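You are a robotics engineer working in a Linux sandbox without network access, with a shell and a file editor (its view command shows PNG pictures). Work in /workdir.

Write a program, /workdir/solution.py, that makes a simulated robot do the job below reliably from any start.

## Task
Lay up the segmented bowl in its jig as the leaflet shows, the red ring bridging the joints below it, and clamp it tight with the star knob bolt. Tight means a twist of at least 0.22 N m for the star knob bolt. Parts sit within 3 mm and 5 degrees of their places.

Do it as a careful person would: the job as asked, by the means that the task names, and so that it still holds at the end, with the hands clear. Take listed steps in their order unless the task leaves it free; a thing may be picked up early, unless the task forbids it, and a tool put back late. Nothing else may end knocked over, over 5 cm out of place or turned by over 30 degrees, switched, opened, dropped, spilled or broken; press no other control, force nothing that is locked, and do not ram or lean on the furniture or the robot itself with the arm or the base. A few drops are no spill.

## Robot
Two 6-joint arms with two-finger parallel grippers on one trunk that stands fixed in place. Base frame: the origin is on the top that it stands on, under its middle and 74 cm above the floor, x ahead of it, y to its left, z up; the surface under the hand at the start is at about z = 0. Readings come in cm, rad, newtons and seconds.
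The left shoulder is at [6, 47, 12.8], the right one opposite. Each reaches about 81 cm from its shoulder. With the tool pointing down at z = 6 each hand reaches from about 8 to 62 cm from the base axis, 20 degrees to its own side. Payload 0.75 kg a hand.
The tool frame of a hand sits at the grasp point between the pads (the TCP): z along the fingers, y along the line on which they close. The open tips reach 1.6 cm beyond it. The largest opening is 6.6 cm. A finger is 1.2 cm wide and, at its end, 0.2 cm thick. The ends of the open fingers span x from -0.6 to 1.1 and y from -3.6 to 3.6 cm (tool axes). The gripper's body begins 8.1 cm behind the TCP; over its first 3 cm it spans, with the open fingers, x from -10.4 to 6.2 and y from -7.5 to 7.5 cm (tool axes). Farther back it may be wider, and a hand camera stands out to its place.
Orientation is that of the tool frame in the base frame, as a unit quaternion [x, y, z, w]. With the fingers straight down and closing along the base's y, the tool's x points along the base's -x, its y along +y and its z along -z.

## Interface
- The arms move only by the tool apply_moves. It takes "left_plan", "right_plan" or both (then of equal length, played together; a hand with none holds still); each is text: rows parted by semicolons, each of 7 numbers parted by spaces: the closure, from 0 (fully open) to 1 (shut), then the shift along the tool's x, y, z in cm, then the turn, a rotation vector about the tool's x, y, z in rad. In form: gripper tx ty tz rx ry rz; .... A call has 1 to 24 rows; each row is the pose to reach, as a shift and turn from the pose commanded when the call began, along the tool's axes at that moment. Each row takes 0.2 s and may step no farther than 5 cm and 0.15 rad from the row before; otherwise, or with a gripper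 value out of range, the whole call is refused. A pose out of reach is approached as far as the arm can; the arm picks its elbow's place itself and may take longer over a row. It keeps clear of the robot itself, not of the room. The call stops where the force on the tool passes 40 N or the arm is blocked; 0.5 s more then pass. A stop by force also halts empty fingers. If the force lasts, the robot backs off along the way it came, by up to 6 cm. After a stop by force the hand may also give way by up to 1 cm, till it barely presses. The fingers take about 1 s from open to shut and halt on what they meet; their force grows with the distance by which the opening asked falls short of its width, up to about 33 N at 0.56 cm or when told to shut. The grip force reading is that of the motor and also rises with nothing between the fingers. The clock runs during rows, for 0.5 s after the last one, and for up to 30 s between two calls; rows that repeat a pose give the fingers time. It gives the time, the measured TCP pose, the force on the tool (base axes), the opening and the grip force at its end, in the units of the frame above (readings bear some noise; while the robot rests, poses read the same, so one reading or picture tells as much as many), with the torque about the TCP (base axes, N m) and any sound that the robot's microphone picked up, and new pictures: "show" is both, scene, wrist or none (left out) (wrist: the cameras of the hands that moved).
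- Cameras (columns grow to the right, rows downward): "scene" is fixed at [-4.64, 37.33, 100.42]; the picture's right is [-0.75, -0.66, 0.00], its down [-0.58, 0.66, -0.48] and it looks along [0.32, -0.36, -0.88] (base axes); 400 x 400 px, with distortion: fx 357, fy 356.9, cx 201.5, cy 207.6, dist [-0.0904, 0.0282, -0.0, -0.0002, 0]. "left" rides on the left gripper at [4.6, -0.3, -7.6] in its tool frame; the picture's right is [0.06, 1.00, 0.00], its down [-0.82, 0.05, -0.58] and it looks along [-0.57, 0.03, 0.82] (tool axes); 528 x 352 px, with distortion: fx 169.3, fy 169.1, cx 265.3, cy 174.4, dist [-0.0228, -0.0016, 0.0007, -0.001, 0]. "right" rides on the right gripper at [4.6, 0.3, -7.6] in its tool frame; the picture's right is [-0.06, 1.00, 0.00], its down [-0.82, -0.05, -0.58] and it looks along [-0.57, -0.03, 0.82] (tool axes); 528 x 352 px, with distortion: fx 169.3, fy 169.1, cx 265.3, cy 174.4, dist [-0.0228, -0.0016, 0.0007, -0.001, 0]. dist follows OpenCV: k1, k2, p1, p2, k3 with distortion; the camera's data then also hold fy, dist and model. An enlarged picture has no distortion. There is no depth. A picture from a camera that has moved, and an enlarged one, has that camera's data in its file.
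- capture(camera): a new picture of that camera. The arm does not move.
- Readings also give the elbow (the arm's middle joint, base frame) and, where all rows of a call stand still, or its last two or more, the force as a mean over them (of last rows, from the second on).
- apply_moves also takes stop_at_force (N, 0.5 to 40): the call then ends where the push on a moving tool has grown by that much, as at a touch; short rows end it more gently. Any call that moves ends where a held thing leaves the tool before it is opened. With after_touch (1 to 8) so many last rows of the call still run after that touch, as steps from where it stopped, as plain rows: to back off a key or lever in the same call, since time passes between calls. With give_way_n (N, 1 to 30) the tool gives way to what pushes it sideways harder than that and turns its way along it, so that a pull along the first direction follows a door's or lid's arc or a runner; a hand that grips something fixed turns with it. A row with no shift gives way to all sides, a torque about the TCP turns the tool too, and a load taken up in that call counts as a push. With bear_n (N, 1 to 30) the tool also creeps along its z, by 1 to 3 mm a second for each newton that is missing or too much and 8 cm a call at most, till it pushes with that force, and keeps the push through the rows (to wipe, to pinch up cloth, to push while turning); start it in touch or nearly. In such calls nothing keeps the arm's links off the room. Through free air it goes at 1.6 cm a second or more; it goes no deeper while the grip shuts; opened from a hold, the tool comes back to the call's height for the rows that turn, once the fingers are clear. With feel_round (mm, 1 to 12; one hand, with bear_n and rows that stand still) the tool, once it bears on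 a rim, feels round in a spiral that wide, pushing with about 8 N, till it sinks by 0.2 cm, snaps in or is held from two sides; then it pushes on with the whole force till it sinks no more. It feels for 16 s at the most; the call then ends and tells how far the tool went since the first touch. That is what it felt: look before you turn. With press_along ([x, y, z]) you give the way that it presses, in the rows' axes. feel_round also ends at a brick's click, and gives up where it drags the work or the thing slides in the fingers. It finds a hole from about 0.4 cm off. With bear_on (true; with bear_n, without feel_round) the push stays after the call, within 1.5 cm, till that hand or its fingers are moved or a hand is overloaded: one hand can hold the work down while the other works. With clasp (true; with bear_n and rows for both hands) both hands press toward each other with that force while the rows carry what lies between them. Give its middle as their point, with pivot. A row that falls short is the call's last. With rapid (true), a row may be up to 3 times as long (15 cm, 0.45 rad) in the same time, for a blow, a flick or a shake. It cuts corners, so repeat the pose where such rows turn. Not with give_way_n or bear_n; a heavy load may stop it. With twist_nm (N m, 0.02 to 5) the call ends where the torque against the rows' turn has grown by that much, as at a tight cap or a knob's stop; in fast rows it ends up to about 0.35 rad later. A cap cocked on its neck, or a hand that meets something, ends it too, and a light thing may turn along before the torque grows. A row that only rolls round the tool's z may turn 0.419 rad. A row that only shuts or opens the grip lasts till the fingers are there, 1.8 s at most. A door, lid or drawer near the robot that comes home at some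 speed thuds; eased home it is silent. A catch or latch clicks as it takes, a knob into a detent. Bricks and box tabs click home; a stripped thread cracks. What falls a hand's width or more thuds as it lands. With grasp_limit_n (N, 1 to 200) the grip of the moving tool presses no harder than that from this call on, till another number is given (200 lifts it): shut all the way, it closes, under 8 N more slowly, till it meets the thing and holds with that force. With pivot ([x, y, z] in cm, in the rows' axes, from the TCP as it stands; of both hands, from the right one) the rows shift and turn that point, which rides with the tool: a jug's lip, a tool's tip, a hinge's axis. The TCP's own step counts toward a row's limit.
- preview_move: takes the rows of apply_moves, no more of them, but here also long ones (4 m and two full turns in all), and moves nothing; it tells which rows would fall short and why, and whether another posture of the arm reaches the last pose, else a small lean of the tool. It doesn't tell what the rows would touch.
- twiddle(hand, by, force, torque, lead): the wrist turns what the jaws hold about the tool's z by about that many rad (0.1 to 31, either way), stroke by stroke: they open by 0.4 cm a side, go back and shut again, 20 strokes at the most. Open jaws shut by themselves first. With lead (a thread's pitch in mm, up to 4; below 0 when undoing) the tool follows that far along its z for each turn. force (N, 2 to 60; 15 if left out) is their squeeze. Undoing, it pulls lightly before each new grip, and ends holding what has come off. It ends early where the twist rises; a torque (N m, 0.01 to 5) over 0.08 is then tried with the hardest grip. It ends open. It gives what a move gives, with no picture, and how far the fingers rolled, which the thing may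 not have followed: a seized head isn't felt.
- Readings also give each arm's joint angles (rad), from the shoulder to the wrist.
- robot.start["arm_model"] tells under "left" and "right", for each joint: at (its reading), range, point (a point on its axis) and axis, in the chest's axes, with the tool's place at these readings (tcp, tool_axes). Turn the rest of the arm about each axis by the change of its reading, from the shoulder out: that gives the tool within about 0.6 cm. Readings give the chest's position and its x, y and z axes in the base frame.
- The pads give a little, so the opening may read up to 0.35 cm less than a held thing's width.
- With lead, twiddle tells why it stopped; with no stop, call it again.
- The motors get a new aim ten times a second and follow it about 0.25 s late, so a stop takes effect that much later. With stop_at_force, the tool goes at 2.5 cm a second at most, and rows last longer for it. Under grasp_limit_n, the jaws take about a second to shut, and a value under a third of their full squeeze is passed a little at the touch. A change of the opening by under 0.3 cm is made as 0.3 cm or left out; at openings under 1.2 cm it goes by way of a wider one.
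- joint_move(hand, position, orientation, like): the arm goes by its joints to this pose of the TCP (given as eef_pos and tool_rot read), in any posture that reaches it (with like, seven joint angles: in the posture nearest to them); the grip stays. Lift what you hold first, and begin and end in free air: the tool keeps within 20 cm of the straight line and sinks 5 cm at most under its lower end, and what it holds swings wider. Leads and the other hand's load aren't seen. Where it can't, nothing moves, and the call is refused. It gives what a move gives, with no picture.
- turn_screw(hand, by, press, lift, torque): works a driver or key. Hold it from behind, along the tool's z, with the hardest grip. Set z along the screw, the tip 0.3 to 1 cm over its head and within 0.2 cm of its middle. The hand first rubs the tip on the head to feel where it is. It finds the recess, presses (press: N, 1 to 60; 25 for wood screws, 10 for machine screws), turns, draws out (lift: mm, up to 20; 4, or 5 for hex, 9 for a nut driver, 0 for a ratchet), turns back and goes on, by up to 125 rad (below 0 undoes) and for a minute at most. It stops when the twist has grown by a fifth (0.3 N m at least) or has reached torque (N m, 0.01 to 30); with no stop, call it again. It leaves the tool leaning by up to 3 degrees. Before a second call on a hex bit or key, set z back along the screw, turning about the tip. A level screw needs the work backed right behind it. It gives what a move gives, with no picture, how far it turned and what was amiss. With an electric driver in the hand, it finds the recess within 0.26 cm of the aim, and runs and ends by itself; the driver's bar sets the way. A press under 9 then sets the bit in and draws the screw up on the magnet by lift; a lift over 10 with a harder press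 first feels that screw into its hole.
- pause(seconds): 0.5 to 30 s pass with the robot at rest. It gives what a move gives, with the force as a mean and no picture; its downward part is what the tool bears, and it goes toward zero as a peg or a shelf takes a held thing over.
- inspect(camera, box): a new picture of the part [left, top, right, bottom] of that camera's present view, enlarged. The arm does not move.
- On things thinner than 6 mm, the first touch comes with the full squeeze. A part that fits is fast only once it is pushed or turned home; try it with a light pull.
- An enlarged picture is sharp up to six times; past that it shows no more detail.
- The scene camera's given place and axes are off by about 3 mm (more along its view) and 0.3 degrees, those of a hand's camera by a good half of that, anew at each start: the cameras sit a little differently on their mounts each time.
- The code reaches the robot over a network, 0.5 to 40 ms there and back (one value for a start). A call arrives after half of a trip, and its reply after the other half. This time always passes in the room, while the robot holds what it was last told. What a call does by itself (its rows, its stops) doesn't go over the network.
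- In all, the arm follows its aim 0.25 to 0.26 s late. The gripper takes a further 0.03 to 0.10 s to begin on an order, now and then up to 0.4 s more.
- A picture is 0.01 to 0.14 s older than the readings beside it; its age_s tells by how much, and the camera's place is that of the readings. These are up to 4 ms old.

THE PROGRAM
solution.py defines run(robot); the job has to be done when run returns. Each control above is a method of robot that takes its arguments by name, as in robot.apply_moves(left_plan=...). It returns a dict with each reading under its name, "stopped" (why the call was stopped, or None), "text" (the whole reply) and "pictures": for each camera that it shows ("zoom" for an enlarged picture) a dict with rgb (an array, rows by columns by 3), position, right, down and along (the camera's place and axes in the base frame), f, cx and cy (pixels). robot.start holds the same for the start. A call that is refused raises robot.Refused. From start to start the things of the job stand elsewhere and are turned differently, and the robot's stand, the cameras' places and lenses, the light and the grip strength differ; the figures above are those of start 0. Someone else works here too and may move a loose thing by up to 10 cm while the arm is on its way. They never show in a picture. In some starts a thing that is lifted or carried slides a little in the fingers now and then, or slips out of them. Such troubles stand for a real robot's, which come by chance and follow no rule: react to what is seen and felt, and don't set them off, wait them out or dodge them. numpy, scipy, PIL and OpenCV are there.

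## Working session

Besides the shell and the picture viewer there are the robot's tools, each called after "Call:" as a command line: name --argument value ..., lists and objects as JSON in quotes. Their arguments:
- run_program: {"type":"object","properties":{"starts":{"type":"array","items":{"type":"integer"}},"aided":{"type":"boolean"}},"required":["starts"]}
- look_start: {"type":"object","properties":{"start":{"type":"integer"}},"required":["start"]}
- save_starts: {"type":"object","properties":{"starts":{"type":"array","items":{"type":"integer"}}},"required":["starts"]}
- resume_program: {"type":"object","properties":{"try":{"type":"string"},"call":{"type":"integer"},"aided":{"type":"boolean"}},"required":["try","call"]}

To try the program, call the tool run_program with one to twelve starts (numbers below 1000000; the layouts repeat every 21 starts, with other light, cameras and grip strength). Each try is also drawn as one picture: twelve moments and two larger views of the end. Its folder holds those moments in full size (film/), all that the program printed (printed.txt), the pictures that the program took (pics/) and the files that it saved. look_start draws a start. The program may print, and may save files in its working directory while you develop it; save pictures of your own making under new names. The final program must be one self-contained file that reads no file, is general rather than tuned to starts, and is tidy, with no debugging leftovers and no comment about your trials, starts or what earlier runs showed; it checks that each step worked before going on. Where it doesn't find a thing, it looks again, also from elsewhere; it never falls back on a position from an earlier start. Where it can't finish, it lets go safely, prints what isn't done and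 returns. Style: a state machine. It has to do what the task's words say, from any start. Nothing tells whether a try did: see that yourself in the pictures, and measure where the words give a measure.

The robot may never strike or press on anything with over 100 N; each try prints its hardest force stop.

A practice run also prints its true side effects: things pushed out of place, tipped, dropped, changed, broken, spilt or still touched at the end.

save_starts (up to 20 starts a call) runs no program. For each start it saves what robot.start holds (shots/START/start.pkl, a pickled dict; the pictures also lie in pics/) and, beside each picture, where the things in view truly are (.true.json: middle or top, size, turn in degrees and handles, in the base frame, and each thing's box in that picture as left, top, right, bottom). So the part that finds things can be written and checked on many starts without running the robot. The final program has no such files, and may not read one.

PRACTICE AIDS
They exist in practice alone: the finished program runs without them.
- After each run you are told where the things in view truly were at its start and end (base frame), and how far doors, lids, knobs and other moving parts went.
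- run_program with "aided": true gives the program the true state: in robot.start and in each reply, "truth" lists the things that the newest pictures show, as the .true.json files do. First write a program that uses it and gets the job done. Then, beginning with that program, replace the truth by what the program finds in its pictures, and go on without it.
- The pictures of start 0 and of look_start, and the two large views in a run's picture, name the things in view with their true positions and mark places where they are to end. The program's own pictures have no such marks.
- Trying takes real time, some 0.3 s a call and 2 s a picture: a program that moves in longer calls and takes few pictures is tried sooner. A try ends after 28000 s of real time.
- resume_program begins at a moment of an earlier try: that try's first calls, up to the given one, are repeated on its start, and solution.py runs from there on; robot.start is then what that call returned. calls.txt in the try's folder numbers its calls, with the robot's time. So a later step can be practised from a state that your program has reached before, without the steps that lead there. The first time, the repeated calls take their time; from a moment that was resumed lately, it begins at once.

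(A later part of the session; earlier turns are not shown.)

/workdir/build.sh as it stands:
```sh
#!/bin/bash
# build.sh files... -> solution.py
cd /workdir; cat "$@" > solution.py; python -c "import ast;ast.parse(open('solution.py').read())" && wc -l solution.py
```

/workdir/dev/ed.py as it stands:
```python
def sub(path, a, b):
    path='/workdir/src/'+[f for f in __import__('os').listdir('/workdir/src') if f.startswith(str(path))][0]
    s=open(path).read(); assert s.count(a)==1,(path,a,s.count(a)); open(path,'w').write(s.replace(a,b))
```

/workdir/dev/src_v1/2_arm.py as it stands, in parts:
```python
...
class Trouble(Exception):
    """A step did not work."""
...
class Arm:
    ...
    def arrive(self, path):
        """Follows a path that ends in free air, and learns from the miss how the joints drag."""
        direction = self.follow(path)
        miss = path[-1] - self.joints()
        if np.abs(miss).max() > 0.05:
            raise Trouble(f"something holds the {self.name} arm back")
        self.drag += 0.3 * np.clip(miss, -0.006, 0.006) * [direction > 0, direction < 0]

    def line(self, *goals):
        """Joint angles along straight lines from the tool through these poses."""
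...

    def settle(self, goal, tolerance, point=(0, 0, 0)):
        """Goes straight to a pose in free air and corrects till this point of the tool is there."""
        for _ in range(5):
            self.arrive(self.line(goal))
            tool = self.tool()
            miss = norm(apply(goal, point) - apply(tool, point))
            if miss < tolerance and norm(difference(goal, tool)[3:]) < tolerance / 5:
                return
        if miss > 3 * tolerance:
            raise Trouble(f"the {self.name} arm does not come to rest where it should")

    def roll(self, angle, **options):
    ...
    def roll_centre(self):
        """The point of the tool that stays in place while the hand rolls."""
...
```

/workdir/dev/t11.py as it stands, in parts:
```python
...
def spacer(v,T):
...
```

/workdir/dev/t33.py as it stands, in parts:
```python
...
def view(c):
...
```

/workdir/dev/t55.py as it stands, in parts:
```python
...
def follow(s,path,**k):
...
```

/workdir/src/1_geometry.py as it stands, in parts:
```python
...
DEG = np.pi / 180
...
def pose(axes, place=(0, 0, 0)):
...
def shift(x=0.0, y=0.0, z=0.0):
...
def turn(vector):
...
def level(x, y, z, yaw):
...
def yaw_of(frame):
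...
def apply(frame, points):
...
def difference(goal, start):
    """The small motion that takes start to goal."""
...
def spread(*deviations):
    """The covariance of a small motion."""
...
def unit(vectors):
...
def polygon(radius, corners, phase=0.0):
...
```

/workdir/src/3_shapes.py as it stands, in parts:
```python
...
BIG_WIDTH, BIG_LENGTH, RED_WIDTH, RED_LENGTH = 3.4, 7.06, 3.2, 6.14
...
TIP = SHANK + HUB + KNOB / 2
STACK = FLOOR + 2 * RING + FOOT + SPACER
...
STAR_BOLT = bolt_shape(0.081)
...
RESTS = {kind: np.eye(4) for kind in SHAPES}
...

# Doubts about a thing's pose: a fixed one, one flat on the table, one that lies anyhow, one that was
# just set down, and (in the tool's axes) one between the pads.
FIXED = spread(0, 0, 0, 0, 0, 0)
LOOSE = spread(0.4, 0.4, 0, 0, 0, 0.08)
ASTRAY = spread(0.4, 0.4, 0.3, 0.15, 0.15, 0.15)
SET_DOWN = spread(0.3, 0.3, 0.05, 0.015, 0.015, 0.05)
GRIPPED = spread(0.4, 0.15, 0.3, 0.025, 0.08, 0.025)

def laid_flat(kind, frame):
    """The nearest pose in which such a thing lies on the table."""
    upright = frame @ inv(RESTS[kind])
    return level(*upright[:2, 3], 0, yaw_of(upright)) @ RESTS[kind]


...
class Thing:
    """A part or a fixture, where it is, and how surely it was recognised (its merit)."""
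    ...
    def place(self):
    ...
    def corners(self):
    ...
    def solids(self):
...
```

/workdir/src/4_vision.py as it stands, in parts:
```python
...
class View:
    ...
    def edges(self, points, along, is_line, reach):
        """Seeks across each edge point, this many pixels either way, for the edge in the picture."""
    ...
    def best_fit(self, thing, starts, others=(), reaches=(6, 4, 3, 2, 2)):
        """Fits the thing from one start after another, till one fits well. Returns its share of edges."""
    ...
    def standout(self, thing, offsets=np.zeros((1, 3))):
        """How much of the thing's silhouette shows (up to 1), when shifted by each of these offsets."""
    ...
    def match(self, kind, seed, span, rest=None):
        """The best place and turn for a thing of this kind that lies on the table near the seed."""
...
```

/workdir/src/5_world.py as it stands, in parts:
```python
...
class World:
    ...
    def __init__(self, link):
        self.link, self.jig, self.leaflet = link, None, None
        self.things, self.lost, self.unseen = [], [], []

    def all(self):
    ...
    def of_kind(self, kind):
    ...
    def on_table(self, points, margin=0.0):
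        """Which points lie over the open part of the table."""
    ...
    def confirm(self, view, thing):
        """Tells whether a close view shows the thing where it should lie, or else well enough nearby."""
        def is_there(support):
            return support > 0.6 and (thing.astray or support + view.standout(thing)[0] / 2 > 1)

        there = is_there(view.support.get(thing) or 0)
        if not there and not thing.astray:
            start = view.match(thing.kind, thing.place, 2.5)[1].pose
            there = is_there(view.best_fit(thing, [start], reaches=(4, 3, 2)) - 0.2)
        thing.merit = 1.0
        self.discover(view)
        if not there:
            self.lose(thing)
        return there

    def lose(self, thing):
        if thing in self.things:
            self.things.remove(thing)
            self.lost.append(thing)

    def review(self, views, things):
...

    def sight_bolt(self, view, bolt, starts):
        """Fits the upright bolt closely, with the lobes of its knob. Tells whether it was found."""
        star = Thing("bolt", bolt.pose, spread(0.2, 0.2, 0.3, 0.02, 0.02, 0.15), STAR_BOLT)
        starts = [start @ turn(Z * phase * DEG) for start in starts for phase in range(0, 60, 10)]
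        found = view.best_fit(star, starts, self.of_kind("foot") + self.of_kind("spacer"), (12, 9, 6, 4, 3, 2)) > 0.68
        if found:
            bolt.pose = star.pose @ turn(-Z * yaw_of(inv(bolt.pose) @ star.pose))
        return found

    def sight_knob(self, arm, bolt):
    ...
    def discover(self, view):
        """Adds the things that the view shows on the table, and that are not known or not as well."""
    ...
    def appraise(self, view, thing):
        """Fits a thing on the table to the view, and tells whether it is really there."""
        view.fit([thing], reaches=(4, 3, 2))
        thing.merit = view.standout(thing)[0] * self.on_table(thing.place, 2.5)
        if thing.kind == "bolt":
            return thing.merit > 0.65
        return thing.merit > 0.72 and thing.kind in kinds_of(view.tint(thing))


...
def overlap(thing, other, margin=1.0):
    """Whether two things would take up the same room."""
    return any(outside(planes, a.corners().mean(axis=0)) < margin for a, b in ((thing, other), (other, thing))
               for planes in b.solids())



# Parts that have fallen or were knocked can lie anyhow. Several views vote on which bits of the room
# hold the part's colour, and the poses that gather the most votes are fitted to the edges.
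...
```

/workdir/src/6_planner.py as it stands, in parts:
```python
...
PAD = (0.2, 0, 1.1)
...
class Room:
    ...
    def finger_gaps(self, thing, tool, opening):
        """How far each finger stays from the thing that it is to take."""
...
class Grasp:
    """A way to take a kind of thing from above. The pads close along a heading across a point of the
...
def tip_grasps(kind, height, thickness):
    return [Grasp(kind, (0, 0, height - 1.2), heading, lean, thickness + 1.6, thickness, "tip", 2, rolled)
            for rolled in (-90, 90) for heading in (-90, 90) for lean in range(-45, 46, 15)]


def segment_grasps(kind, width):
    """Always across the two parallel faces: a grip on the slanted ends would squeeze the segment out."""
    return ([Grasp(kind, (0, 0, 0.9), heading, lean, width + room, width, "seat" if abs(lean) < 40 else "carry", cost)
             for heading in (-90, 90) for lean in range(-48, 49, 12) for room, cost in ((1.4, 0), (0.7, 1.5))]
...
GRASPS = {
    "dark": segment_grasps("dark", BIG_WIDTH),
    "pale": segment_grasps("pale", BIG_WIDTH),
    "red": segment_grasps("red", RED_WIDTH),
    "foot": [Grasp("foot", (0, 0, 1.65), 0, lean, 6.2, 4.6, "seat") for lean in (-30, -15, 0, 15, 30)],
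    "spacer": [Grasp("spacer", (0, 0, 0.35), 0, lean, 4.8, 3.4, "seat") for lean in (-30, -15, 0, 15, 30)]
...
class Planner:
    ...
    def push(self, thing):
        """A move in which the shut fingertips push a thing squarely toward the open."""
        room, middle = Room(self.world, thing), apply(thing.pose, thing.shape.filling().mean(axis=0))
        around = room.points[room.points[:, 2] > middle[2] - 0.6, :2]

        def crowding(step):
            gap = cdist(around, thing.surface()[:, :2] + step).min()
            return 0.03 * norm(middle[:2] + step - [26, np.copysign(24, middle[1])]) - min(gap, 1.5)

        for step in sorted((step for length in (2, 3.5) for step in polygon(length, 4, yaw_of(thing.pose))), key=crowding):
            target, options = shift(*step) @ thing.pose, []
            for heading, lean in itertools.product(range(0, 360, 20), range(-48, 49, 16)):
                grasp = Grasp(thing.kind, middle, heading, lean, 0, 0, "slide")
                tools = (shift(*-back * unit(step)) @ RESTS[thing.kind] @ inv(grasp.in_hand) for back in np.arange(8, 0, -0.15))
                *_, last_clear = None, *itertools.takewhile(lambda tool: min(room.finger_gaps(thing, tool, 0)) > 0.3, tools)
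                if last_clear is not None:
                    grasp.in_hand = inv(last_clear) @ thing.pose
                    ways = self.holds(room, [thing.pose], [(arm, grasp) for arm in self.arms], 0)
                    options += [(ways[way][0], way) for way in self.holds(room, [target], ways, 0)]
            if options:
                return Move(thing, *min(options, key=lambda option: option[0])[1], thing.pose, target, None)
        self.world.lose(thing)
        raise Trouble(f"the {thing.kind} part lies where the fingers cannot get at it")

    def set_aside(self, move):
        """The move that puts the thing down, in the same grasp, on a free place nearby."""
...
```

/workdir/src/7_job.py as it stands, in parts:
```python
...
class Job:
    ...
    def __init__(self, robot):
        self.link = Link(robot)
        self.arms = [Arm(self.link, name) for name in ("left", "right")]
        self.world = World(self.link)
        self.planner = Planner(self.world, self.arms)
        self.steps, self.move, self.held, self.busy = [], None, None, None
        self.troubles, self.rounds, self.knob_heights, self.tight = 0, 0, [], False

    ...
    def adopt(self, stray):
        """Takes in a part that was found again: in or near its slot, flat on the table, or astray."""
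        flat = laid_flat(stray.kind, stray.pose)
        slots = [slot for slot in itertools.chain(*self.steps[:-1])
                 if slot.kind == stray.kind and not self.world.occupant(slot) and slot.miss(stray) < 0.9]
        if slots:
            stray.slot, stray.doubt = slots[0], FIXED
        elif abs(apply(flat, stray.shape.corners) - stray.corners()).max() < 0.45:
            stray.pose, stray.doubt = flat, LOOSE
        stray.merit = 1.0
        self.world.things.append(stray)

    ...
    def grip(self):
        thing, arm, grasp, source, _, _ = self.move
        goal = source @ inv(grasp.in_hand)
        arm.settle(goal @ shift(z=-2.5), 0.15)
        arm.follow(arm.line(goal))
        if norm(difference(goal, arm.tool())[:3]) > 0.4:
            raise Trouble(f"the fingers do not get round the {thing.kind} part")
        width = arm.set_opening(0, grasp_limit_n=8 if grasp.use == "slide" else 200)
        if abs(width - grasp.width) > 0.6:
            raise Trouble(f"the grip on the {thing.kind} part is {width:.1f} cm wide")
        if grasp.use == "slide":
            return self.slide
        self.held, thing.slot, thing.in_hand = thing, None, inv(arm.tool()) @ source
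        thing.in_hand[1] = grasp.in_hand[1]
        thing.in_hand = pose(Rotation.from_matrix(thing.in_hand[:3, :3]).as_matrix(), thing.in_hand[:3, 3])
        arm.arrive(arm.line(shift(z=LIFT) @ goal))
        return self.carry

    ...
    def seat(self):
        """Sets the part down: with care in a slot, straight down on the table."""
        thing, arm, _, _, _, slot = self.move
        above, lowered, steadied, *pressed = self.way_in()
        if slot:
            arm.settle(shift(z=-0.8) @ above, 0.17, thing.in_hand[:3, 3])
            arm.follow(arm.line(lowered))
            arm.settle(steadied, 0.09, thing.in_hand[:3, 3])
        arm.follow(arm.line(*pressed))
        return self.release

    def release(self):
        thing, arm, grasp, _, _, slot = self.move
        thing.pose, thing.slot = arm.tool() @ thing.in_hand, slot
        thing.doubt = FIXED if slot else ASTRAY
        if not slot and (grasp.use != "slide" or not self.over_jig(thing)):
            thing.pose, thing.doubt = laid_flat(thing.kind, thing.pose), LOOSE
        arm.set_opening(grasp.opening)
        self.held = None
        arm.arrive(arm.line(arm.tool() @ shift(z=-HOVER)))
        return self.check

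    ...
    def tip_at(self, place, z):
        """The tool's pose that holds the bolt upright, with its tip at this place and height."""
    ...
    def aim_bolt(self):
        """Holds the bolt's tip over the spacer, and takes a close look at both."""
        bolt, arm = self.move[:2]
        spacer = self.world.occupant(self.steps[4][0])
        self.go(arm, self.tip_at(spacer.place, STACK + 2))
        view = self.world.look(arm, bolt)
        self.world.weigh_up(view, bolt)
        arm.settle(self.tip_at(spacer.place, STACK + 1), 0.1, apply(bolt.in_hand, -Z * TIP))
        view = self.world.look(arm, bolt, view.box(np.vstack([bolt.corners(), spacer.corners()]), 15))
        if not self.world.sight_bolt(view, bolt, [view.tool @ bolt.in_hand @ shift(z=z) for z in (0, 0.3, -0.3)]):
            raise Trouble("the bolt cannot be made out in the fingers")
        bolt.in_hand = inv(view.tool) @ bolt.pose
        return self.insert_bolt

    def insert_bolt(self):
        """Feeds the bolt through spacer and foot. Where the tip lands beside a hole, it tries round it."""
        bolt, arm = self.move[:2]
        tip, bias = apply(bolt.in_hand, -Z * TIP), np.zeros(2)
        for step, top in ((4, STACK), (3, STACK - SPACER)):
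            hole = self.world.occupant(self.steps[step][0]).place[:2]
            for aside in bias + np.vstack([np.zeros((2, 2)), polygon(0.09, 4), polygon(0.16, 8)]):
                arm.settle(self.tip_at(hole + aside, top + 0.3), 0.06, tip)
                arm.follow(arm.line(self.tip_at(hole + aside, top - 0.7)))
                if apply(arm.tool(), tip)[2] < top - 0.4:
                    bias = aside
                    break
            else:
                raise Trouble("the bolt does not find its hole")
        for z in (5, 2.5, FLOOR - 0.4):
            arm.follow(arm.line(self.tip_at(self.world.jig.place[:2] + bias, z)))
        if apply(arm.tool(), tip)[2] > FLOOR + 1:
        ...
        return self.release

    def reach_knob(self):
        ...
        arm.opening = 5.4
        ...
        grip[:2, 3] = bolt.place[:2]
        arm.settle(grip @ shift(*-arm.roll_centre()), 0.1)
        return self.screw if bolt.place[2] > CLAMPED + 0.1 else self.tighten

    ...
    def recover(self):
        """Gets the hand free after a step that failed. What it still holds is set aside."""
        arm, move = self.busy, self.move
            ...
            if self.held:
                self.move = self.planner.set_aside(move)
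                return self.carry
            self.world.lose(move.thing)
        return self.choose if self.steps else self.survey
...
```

```bash
cd /workdir/dev; cp -r ../src src_v2; python - <<'E'
from ed import sub
sub(2,'''    def settle(self, goal, tolerance, point=(0, 0, 0)):
        """Goes straight to a pose in free air and corrects till this point of the tool is there."""
        for _ in range(5):
            self.arrive(self.line(goal))
            tool = self.tool()
            miss = norm(apply(goal, point) - apply(tool, point))
            if miss < tolerance and norm(difference(goal, tool)[3:]) < tolerance / 5:
                return
        if miss > 3 * tolerance:
            raise Trouble(f"the {self.name} arm does not come to rest where it should")
''','''    def settle(self, way, tolerance, point=(0, 0, 0), may_touch=False):
        """Goes straight through these poses, and corrects till this point of the tool is at the last."""
        drive, goal = self.follow if may_touch else self.arrive, way[-1]
        for poses in (way, [goal], [goal], [goal]):
            drive(self.line(*poses))
            miss = norm((apply(goal, point) - apply(self.tool(), point)) * [1, 1, 0.5])
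            if miss < tolerance:
                return
        if miss > tolerance + 0.1:
            raise Trouble(f"the {self.name} arm comes to rest {miss:.1f} cm from where it should")
''')
sub(2,'self.drag += 0.3 * np.clip','self.drag += 0.15 * np.clip')
sub(3,'''    upright = frame @ inv(RESTS[kind])
    return level(*upright[:2, 3], 0, yaw_of(upright)) @ RESTS[kind]
''','''    return level(*frame[:2, 3], 0, yaw_of(frame @ inv(RESTS[kind]))) @ RESTS[kind]
''')
sub(3,'''# Doubts about a thing's pose: a fixed one, one flat on the table, one that lies anyhow, one that was
# just set down, and (in the tool's axes) one between the pads.
''','''# Doubts about a thing's pose: a fixed one, one flat on the table, one that lies anyhow, one that was
# just set down, the upright bolt, and (in the tool's axes) a thing between the pads.
''')
sub(3,'''GRIPPED = spread(''','''UPRIGHT = spread(0.2, 0.2, 0.3, 0.02, 0.02, 0.15)
GRIPPED = spread(''')
sub(5,'''        self.things, self.lost, self.unseen = [], [], []
''','''        self.things, self.lost, self.unseen, self.rejections = [], [], [], Counter()
''')
sub(5,'''        """Tells whether a close view shows the thing where it should lie, or else well enough nearby."""
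        def is_there(support):
            return support > 0.6 and (thing.astray or support + view.standout(thing)[0] / 2 > 1)

        there = is_there(view.support.get(thing) or 0)
        if not there and not thing.astray:
            start = view.match(thing.kind, thing.place, 2.5)[1].pose
            there = is_there(view.best_fit(thing, [start], reaches=(4, 3, 2)) - 0.2)
        thing.merit = 1.0
        self.discover(view)
''','''        """Tells whether a close view shows the thing where it should lie, or else well enough nearby.
        While things of a kind keep being rejected, less and less is asked of them."""
        def is_there(support):
            support += 0.06 * min(self.rejections[thing.kind], 3)
            return support > 0.6 and (thing.astray or support + view.standout(thing)[0] / 2 > 1)

        def nearby():
            return view.match(thing.kind, thing.place, 2.5)[1].pose

        if thing.kind == "bolt" and not thing.astray:
            starts = [shift(*aside) @ start for start in (thing.pose, nearby()) for aside in [(), *polygon(0.45, 6)]]
            there = is_there(self.fit_bolt(view, thing, starts, LOOSE, (6, 4, 3, 2, 2)) + 0.1)
        else:
            there = (is_there(view.support.get(thing) or 0)
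                     or not thing.astray and is_there(view.best_fit(thing, [nearby()], reaches=(4, 3, 2)) - 0.2))
        self.rejections[thing.kind] = 0 if there else self.rejections[thing.kind] + 1
        thing.merit = 1.0
        self.discover(view)
''')
sub(5,'''    def sight_bolt(self, view, bolt, starts):
        """Fits the upright bolt closely, with the lobes of its knob. Tells whether it was found."""
        star = Thing("bolt", bolt.pose, spread(0.2, 0.2, 0.3, 0.02, 0.02, 0.15), STAR_BOLT)
        starts = [start @ turn(Z * phase * DEG) for start in starts for phase in range(0, 60, 10)]
        found = view.best_fit(star, starts, self.of_kind("foot") + self.of_kind("spacer"), (12, 9, 6, 4, 3, 2)) > 0.68
        if found:
            bolt.pose = star.pose @ turn(-Z * yaw_of(inv(bolt.pose) @ star.pose))
        return found
''','''    def fit_bolt(self, view, bolt, starts, doubt, reaches):
        """Fits the bolt with the lobes of its knob, at any turn of them. Returns its share of edges."""
        star = Thing("bolt", bolt.pose, doubt, STAR_BOLT)
        starts = [start @ turn(Z * phase * DEG) for start in starts for phase in range(0, 60, 10)]
        support = view.best_fit(star, starts, [thing for thing in self.all() if thing is not bolt], reaches)
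        if support > 0.4:
            bolt.pose = star.pose @ turn(-Z * yaw_of(inv(bolt.pose) @ star.pose))
        return support

    def sight_bolt(self, view, bolt, starts):
        """Fits the upright bolt in an enlarged view. Tells whether it was found."""
        return self.fit_bolt(view, bolt, starts, UPRIGHT, (12, 9, 6, 4, 3, 2)) > 0.68
''')
sub(5,'''        thing.merit = view.standout(thing)[0] * self.on_table(thing.place, 2.5)
''','''        beside_jig = norm((thing.corners() - self.jig.place)[:, :2], axis=1).min() > 9.5
        thing.merit = view.standout(thing)[0] * (beside_jig and self.on_table(thing.place, 2.5))
''')
sub(5,'''               for planes in b.solids())



# Parts''','''               for planes in b.solids())


# Parts''')
sub(6,'''    return [Grasp(kind, (0, 0, height - 1.2), heading, lean, thickness + 1.6, thickness, "tip", 2, rolled)
            for rolled in (-90, 90) for heading in (-90, 90) for lean in range(-45, 46, 15)]


def segment_grasps(kind, width):
    """Always across the two parallel faces: a grip on the slanted ends would squeeze the segment out."""
    return ([Grasp(kind, (0, 0, 0.9), heading''','''    return [Grasp(kind, (0, 0, z), heading, lean, thickness + 1.6, thickness, "tip", cost, rolled)
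            for z, cost in ((1.3, 2), (height - 1.2, 3.5))
            for rolled in (-90, 90) for heading in (-90, 90) for lean in range(-45, 46, 15)]


def segment_grasps(kind, width, z):
    """Always across the two parallel faces: a grip on the slanted ends would squeeze the segment out."""
    return ([Grasp(kind, (0, 0, z), heading''')
sub(6,'''    "dark": segment_grasps("dark", BIG_WIDTH),
    "pale": segment_grasps("pale", BIG_WIDTH),
    "red": segment_grasps("red", RED_WIDTH),
''','''    "dark": segment_grasps("dark", BIG_WIDTH, 0.9),
    "pale": segment_grasps("pale", BIG_WIDTH, 0.9),
    "red": segment_grasps("red", RED_WIDTH, 0.55),
''')
sub(6,'''                tools = (shift(*-back * unit(step)) @ RESTS[thing.kind] @ inv(grasp.in_hand) for back in np.arange(8, 0, -0.15))
                *_, last_clear = None, *itertools.takewhile(lambda tool: min(room.finger_gaps(thing, tool, 0)) > 0.3, tools)
                if last_clear is not None:
                    grasp.in_hand = inv(last_clear) @ thing.pose
''','''                at_middle = RESTS[thing.kind] @ inv(grasp.in_hand)
                closing_in = (shift(*-back * unit(step)) @ at_middle for back in np.arange(8, 0, -0.15))
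                clear = list(itertools.takewhile(lambda tool: min(room.finger_gaps(thing, tool, 0)) > 0.3, closing_in))
                if clear:
                    grasp.in_hand = inv(clear[-1]) @ thing.pose
''')
sub(7,'''        elif abs(apply(flat, stray.shape.corners) - stray.corners()).max() < 0.45:''',
'''        elif cdist(apply(flat, stray.shape.corners), stray.corners()).min(axis=1).max() < 0.5:''')
sub(7,'''        arm.settle(goal @ shift(z=-2.5), 0.15)
        arm.follow(arm.line(goal))
        if norm(difference(goal, arm.tool())[:3]) > 0.4:
            raise Trouble(f"the fingers do not get round the {thing.kind} part")
''','''        arm.settle([goal @ shift(z=-2.5)], 0.2, PAD)
        arm.settle([goal], 0.15, PAD, may_touch=True)
''')
sub(7,'''        if slot:
            arm.settle(shift(z=-0.8) @ above, 0.17, thing.in_hand[:3, 3])
            arm.follow(arm.line(lowered))
            arm.settle(steadied, 0.09, thing.in_hand[:3, 3])
        arm.follow(arm.line(*pressed))
        return self.release
''','''        if slot:
            middle = thing.in_hand[:3, 3]
            arm.settle([shift(z=-0.8) @ above], 0.22, middle)
            arm.follow(arm.line(lowered))
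            arm.settle([steadied], 0.15, middle)
            arm.settle(pressed, 0.14, middle, may_touch=True)
        else:
            arm.follow(arm.line(*pressed))
        return self.release
''')
sub(7,'''        thing.doubt = FIXED if slot else ASTRAY
        if not slot''','''        thing.doubt = FIXED if slot else ASTRAY
        if slot and slot.kind != "bolt":
            thing.pose = level(*thing.place[:2], slot.pose[2, 3], yaw_of(thing.pose))
        if not slot''')
sub(7,'''        arm.settle(self.tip_at(spacer.place, STACK + 1), 0.1, apply(bolt.in_hand, -Z * TIP))''',
'''        arm.settle([self.tip_at(spacer.place, STACK + 1)], 0.25, apply(bolt.in_hand, -Z * TIP))''')
sub(7,'''                arm.settle(self.tip_at(hole + aside, top + 0.3), 0.06, tip)
''','''                arm.follow(arm.line(self.tip_at(hole + aside, top + 0.3)))
''')
sub(7,'''        arm.settle(grip @ shift(*-arm.roll_centre()), 0.1)''','''        arm.settle([grip @ shift(*-arm.roll_centre())], 0.1)''')
sub(7,'''        """Gets the hand free after a step that failed. What it still holds is set aside."""''',
'''        """Gets the hand free after a step that failed. What it still holds is tried again, then set aside."""''')
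sub(7,'''                self.move = self.planner.set_aside(move)
                return self.carry
''','''                self.move = self.retried = self.planner.set_aside(move) if move is self.retried else move
                return self.carry
''')
sub(7,'''        self.steps, self.move, self.held, self.busy = [], None, None, None
''','''        self.steps, self.move, self.retried, self.held, self.busy = [], None, None, None, None
''')
E
cd ..; grep -n "settle(" src/*.py; ./build.sh src/*.py dev/logwrap.py; cd dev; cat t24.py; cat x6.py; tail -5 ../runs/018*/printed.txt
```

```text
src/2_arm.py:231:    def settle(self, way, tolerance, point=(0, 0, 0), may_touch=False):
src/7_job.py:232:        arm.settle([goal @ shift(z=-2.5)], 0.2, PAD)
src/7_job.py:233:        arm.settle([goal], 0.15, PAD, may_touch=True)
src/7_job.py:274:            arm.settle([shift(z=-0.8) @ above], 0.22, middle)
src/7_job.py:276:            arm.settle([steadied], 0.15, middle)
src/7_job.py:277:            arm.settle(pressed, 0.14, middle, may_touch=True)
src/7_job.py:324:        arm.settle([self.tip_at(spacer.place, STACK + 1)], 0.25, apply(bolt.in_hand, -Z * TIP))
src/7_job.py:365:        arm.settle([grip @ shift(*-arm.roll_centre())], 0.1)
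2042 solution.py
# offline planner check on all saved layouts (true part places, jig from the start picture)
from common import *
from sim import Sim
for s in map(int,sys.argv[1:]):
    R=Sim(s); J=Job(R); W=J.world
    v=W.find_jig() or None
    if v is None: print(s,'no jig'); continue
    W.things=truth(s); J.steps=leaflet_steps(W.jig); t0=time.time(); out=[]; worst=0
    for t in W.things: t.merit=1
    try:
      while True:
        st=J.choose()
        if st!=J.approach:
            if st==J.search:
                step=next(p for p in J.steps if not all(map(J.is_filled,p))); 
                if step[0].kind in('spacer','bolt','foot'): break
                for sl in step:
                    if not J.is_filled(sl): t=Thing(sl.kind,sl.pose); t.slot=sl; W.things.append(t); out.append('?')
                continue
            break
        m=J.move; J.busy=m.arm; lean=np.arccos(-(m.source@inv(m.grasp.in_hand))[2,2])/DEG
        sk=wrap(yaw_of(m.source)-yaw_of(m.thing.pose))/DEG; out.append((f"[{sk:.0f}]" .replace("[","[" if m.grasp.opening else "[drag") if m.grasp.use=="slide" else "")+f"{m.thing.kind[0]}{m.arm.name[0].upper()}{lean:.0f}"+('' if m.slot else f"{m.grasp.use[:2] if m.grasp.use=='slide' else ''}*{m.thing.place[0]:.0f},{m.thing.place[1]:.0f}>{m.target[0,3]:.0f},{m.target[1,3]:.0f}")); m.thing.pose=m.target; m.thing.slot=m.slot
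        if len(out)>40: break
    except Trouble as e: out.append(str(e))
    print(s,W.jig.place[:2].round(),round(time.time()-t0),' '.join(out))
    if 'brought' in out[-1]:
        P=J.planner; sl=[x for p in J.steps for x in p if not J.is_filled(x)][0]; t=[t for t in W.of_kind(sl.kind) if not t.slot][0]; print(t.place,[(a.name,round(np.sqrt(g.cost)*40),round(c,1)) for (a,g),(c,_) in P.picks(t).items()],sl.pose[:3,3],[(a.name,round(np.sqrt(g.cost)*40),round(c,1)) for (a,g),(c,_) in P.seats(sl).items()])
def _run(robot):
    J=Job(robot)
    for a in J.arms: a.fall_in_step(); a.arrive([a.inverse(rest_pose(a)), out_of_view(a,robot.start['pictures']['scene'])])
    print(J.world.find_jig() and (J.world.jig.place.round(2),round(yaw_of(J.world.jig.pose)/DEG,1)))
    for a in J.arms: print(J.seek_jig(a) and (J.world.jig.place.round(2),round(yaw_of(J.world.jig.pose)/DEG,1)))
the twist at the wrist rose to the torque asked for s rolled: 0.419
strokes: 2
stopped: the twist at the wrist rose to the torque asked for
knob 0.47 [-0.11 -0.16 12.16] [-0.5  0.1]
knob 0.41 [-0.02 -0.21 12.1 ] [-0.5  0.6]
```

```bash
cd /workdir/dev; (timeout 900 python t24.py 1 3 4 5 7 11 13 14 15 16 17 18 > /tmp/t24.out 2>&1 &) ; head -c 1200 ../runs/031_start51/calls.txt; ls ../runs/031_start51
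```

```text
1 0.8 s joint_move
2 5.7 s apply_moves
3 6.4 s joint_move
4 10.6 s apply_moves
5 10.6 s capture
6 10.7 s inspect
7 10.7 s capture
8 10.8 s inspect
9 11.9 s inspect
10 13.9 s inspect
11 14.4 s inspect
12 14.8 s inspect
13 15.1 s inspect
14 15.3 s inspect
15 15.5 s inspect
16 19.1 s apply_moves
17 20.4 s apply_moves
18 24.6 s apply_moves
19 24.6 s capture
20 28.8 s apply_moves
21 28.8 s capture
22 34.6 s apply_moves
23 34.6 s capture
24 35.0 s inspect
25 39.9 s apply_moves
26 44.0 s apply_moves
27 44.0 s capture
28 48.2 s apply_moves
29 48.3 s capture
30 54.0 s apply_moves
31 54.1 s capture
32 54.8 s inspect
33 59.1 s apply_moves
34 59.1 s capture
35 61.0 s apply_moves
36 62.4 s apply_moves
37 63.7 s apply_moves
38 65.4 s apply_moves
39 67.3 s apply_moves
40 67.4 s capture
41 69.0 s apply_moves
42 70.4 s apply_moves
43 71.7 s apply_moves
44 73.0 s apply_moves
45 74.3 s apply_moves
46 75.7 s apply_moves
47 77.0 s apply_moves
48 78.5 s apply_moves
49 79.5 s apply_moves
50 81.2 s apply_moves
51 81.2 s capture
52 84.1 s apply_moves
53 84.1 s capture
54 86.0 s apply_moves
55 87.5 s apply_moves
56 88.7 s apply_moves
57 90.4 s apply_moves
58 92.3 s apply_moves
59 92.3 s capture
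60 94.0 s apcalls.txt
film
film.png
log.pkl
pics
printed.txt
solution.py
```

Call:
run_program --starts '[45]'

```text
start 45: the program ran to its end; ended at 981 s after 556 calls; force stops 0; side effects: none; picture: runs/032_start45/film.png
truly, at the start (base frame, cm): dark segment middle [28.7, 9.3, 1.0], turned 164.0 degrees; pale segment middle [20.1, -18.6, 1.0], turned -119.0 degrees; dark segment middle [19.6, 37.2, 1.0], turned -166.0 degrees; pale segment middle [46.6, 13.5, 1.0], turned -163.0 degrees; dark segment middle [30.3, -40.9, 1.0], turned -5.0 degrees; pale segment middle [45.8, -2.0, 1.0], turned 111.0 degrees; dark segment middle [28.4, -54.7, 1.0], turned -12.0 degrees; pale segment middle [30.1, -30.6, 1.0], turned -15.0 degrees; red segment middle [7.5, -33.4, 1.0], turned 50.0 degrees; red segment middle [26.5, 22.1, 1.0], turned 167.0 degrees; red segment middle [13.4, 2.2, 1.0], turned 120.0 degrees; red segment middle [46.5, -51.0, 1.0], turned 103.0 degrees; red segment middle [17.0, 22.3, 1.0], turned 106.0 degrees; red segment middle [39.2, -28.3, 1.0], turned 62.0 degrees; red segment middle [42.3, -19.1, 1.0], turned -100.0 degrees; red segment middle [40.2, 9.4, 1.0], turned 172.0 degrees
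truly, at the end (base frame, cm): dark segment middle [24.5, -7.1, 2.6], turned -180.0 degrees; pale segment middle [26.6, -11.9, 2.6], turned -135.0 degrees; dark segment middle [31.6, 0.0, 2.6], turned 90.0 degrees; pale segment middle [26.6, -2.0, 2.6], turned 135.0 degrees; dark segment middle [31.5, -13.9, 2.6], turned -90.0 degrees; pale segment middle [36.4, -2.1, 2.6], turned 45.0 degrees; dark segment middle [38.5, -6.9, 2.6], turned 0.0 degrees; pale segment middle [36.4, -11.9, 2.6], turned -45.0 degrees; red segment middle [7.5, -33.4, 1.0], turned 50.0 degrees; red segment middle [29.2, -1.5, 4.6], turned 112.0 degrees; red segment middle [26.0, -9.3, 4.6], turned -157.0 degrees; red segment middle [29.2, -12.5, 4.6], turned -112.0 degrees; red segment middle [26.0, -4.6, 4.6], turned 158.0 degrees; red segment middle [33.7, -12.5, 4.6], turned -68.0 degrees; red segment middle [37.0, -9.3, 4.6], turned -23.0 degrees; red segment middle [37.1, -4.7, 4.6], turned 23.0 degrees
 can: row 1 (row 1: the arm would meet the robot's body; short by 0.9 cm and 0.0 rad))
examine: the right arm stopped (right hand out of reach, approached as far as the arm can: row 8 (row 8: the arm would meet the robot's body; short by 2.9 cm and 0.087 rad))
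grip: the right arm stopped (right hand out of reach, approached as far as the arm can: row 3 (row 3: the arm would meet the robot's body; short by 0.3 cm and 0.0 rad))
examine: the right arm stopped (right hand out of reach, approached as far as the arm can: row 9 (row 9: the arm would meet the robot's body; short by 2.9 cm and 0.105 rad))
grip: the right arm stopped (right hand out of reach, approached as far as the arm can: row 1 (row 1: the arm would meet the robot's body; short by 0.6 cm and 0.0 rad))
examine: the right arm stopped (right hand out of reach, approached as far as the arm can: row 7 (row 7: the arm would meet the robot's body; short by 2.4 cm and 0.087 rad))
grip: the right arm stopped (right hand out of reach, approached as far as the arm can: row 1 (row 1: the arm would meet the robot's body; short by 1.0 cm and 0.017 rad))
examine: the right arm stopped (right hand out of reach, approached as far as the arm can: row 9 (row 9: the arm would meet the robot's body; short by 3.0 cm and 0.122 rad))
grip: the right arm stopped (right hand out of reach, approached as far as the arm can: row 3 (row 3: the arm would meet the robot's body; short by 0.3 cm and 0.0 rad))
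grip: the right arm stopped (right hand out of reach, approached as far as the arm can: row 5 (row 5: the arm would meet the robot's body; short by 0.4 cm and 0.0 rad))
grip: the right arm stopped (right hand out of reach, approached as far as the arm can: row 4 (row 4: the arm would meet the robot's body; short by 0.6 cm and 0.0 rad))
grip: the right arm stopped (right hand out of reach, approached as far as the arm can: row 1 (row 1: the arm would meet the robot's body; short by 0.9 cm and 0.0 rad))
grip: the right arm stopped (right hand out of reach, approached as far as the arm can: row 1 (row 1: the arm would meet the robot's body; short by 1.1 cm and 0.017 rad))
grip: the right arm stopped (right hand out of reach, approached as far as the arm can: row 1 (row 1: the arm would meet the robot's body; short by 0.9 cm and 0.0 rad))
Not done: 1 red part(s) not in place.
Not done: 1 foot part(s) not in place.
Not done: 1 spacer part(s) not in place.
Not done: 1 bolt part(s) not in place.
Not done: the bowl is not clamped.
```

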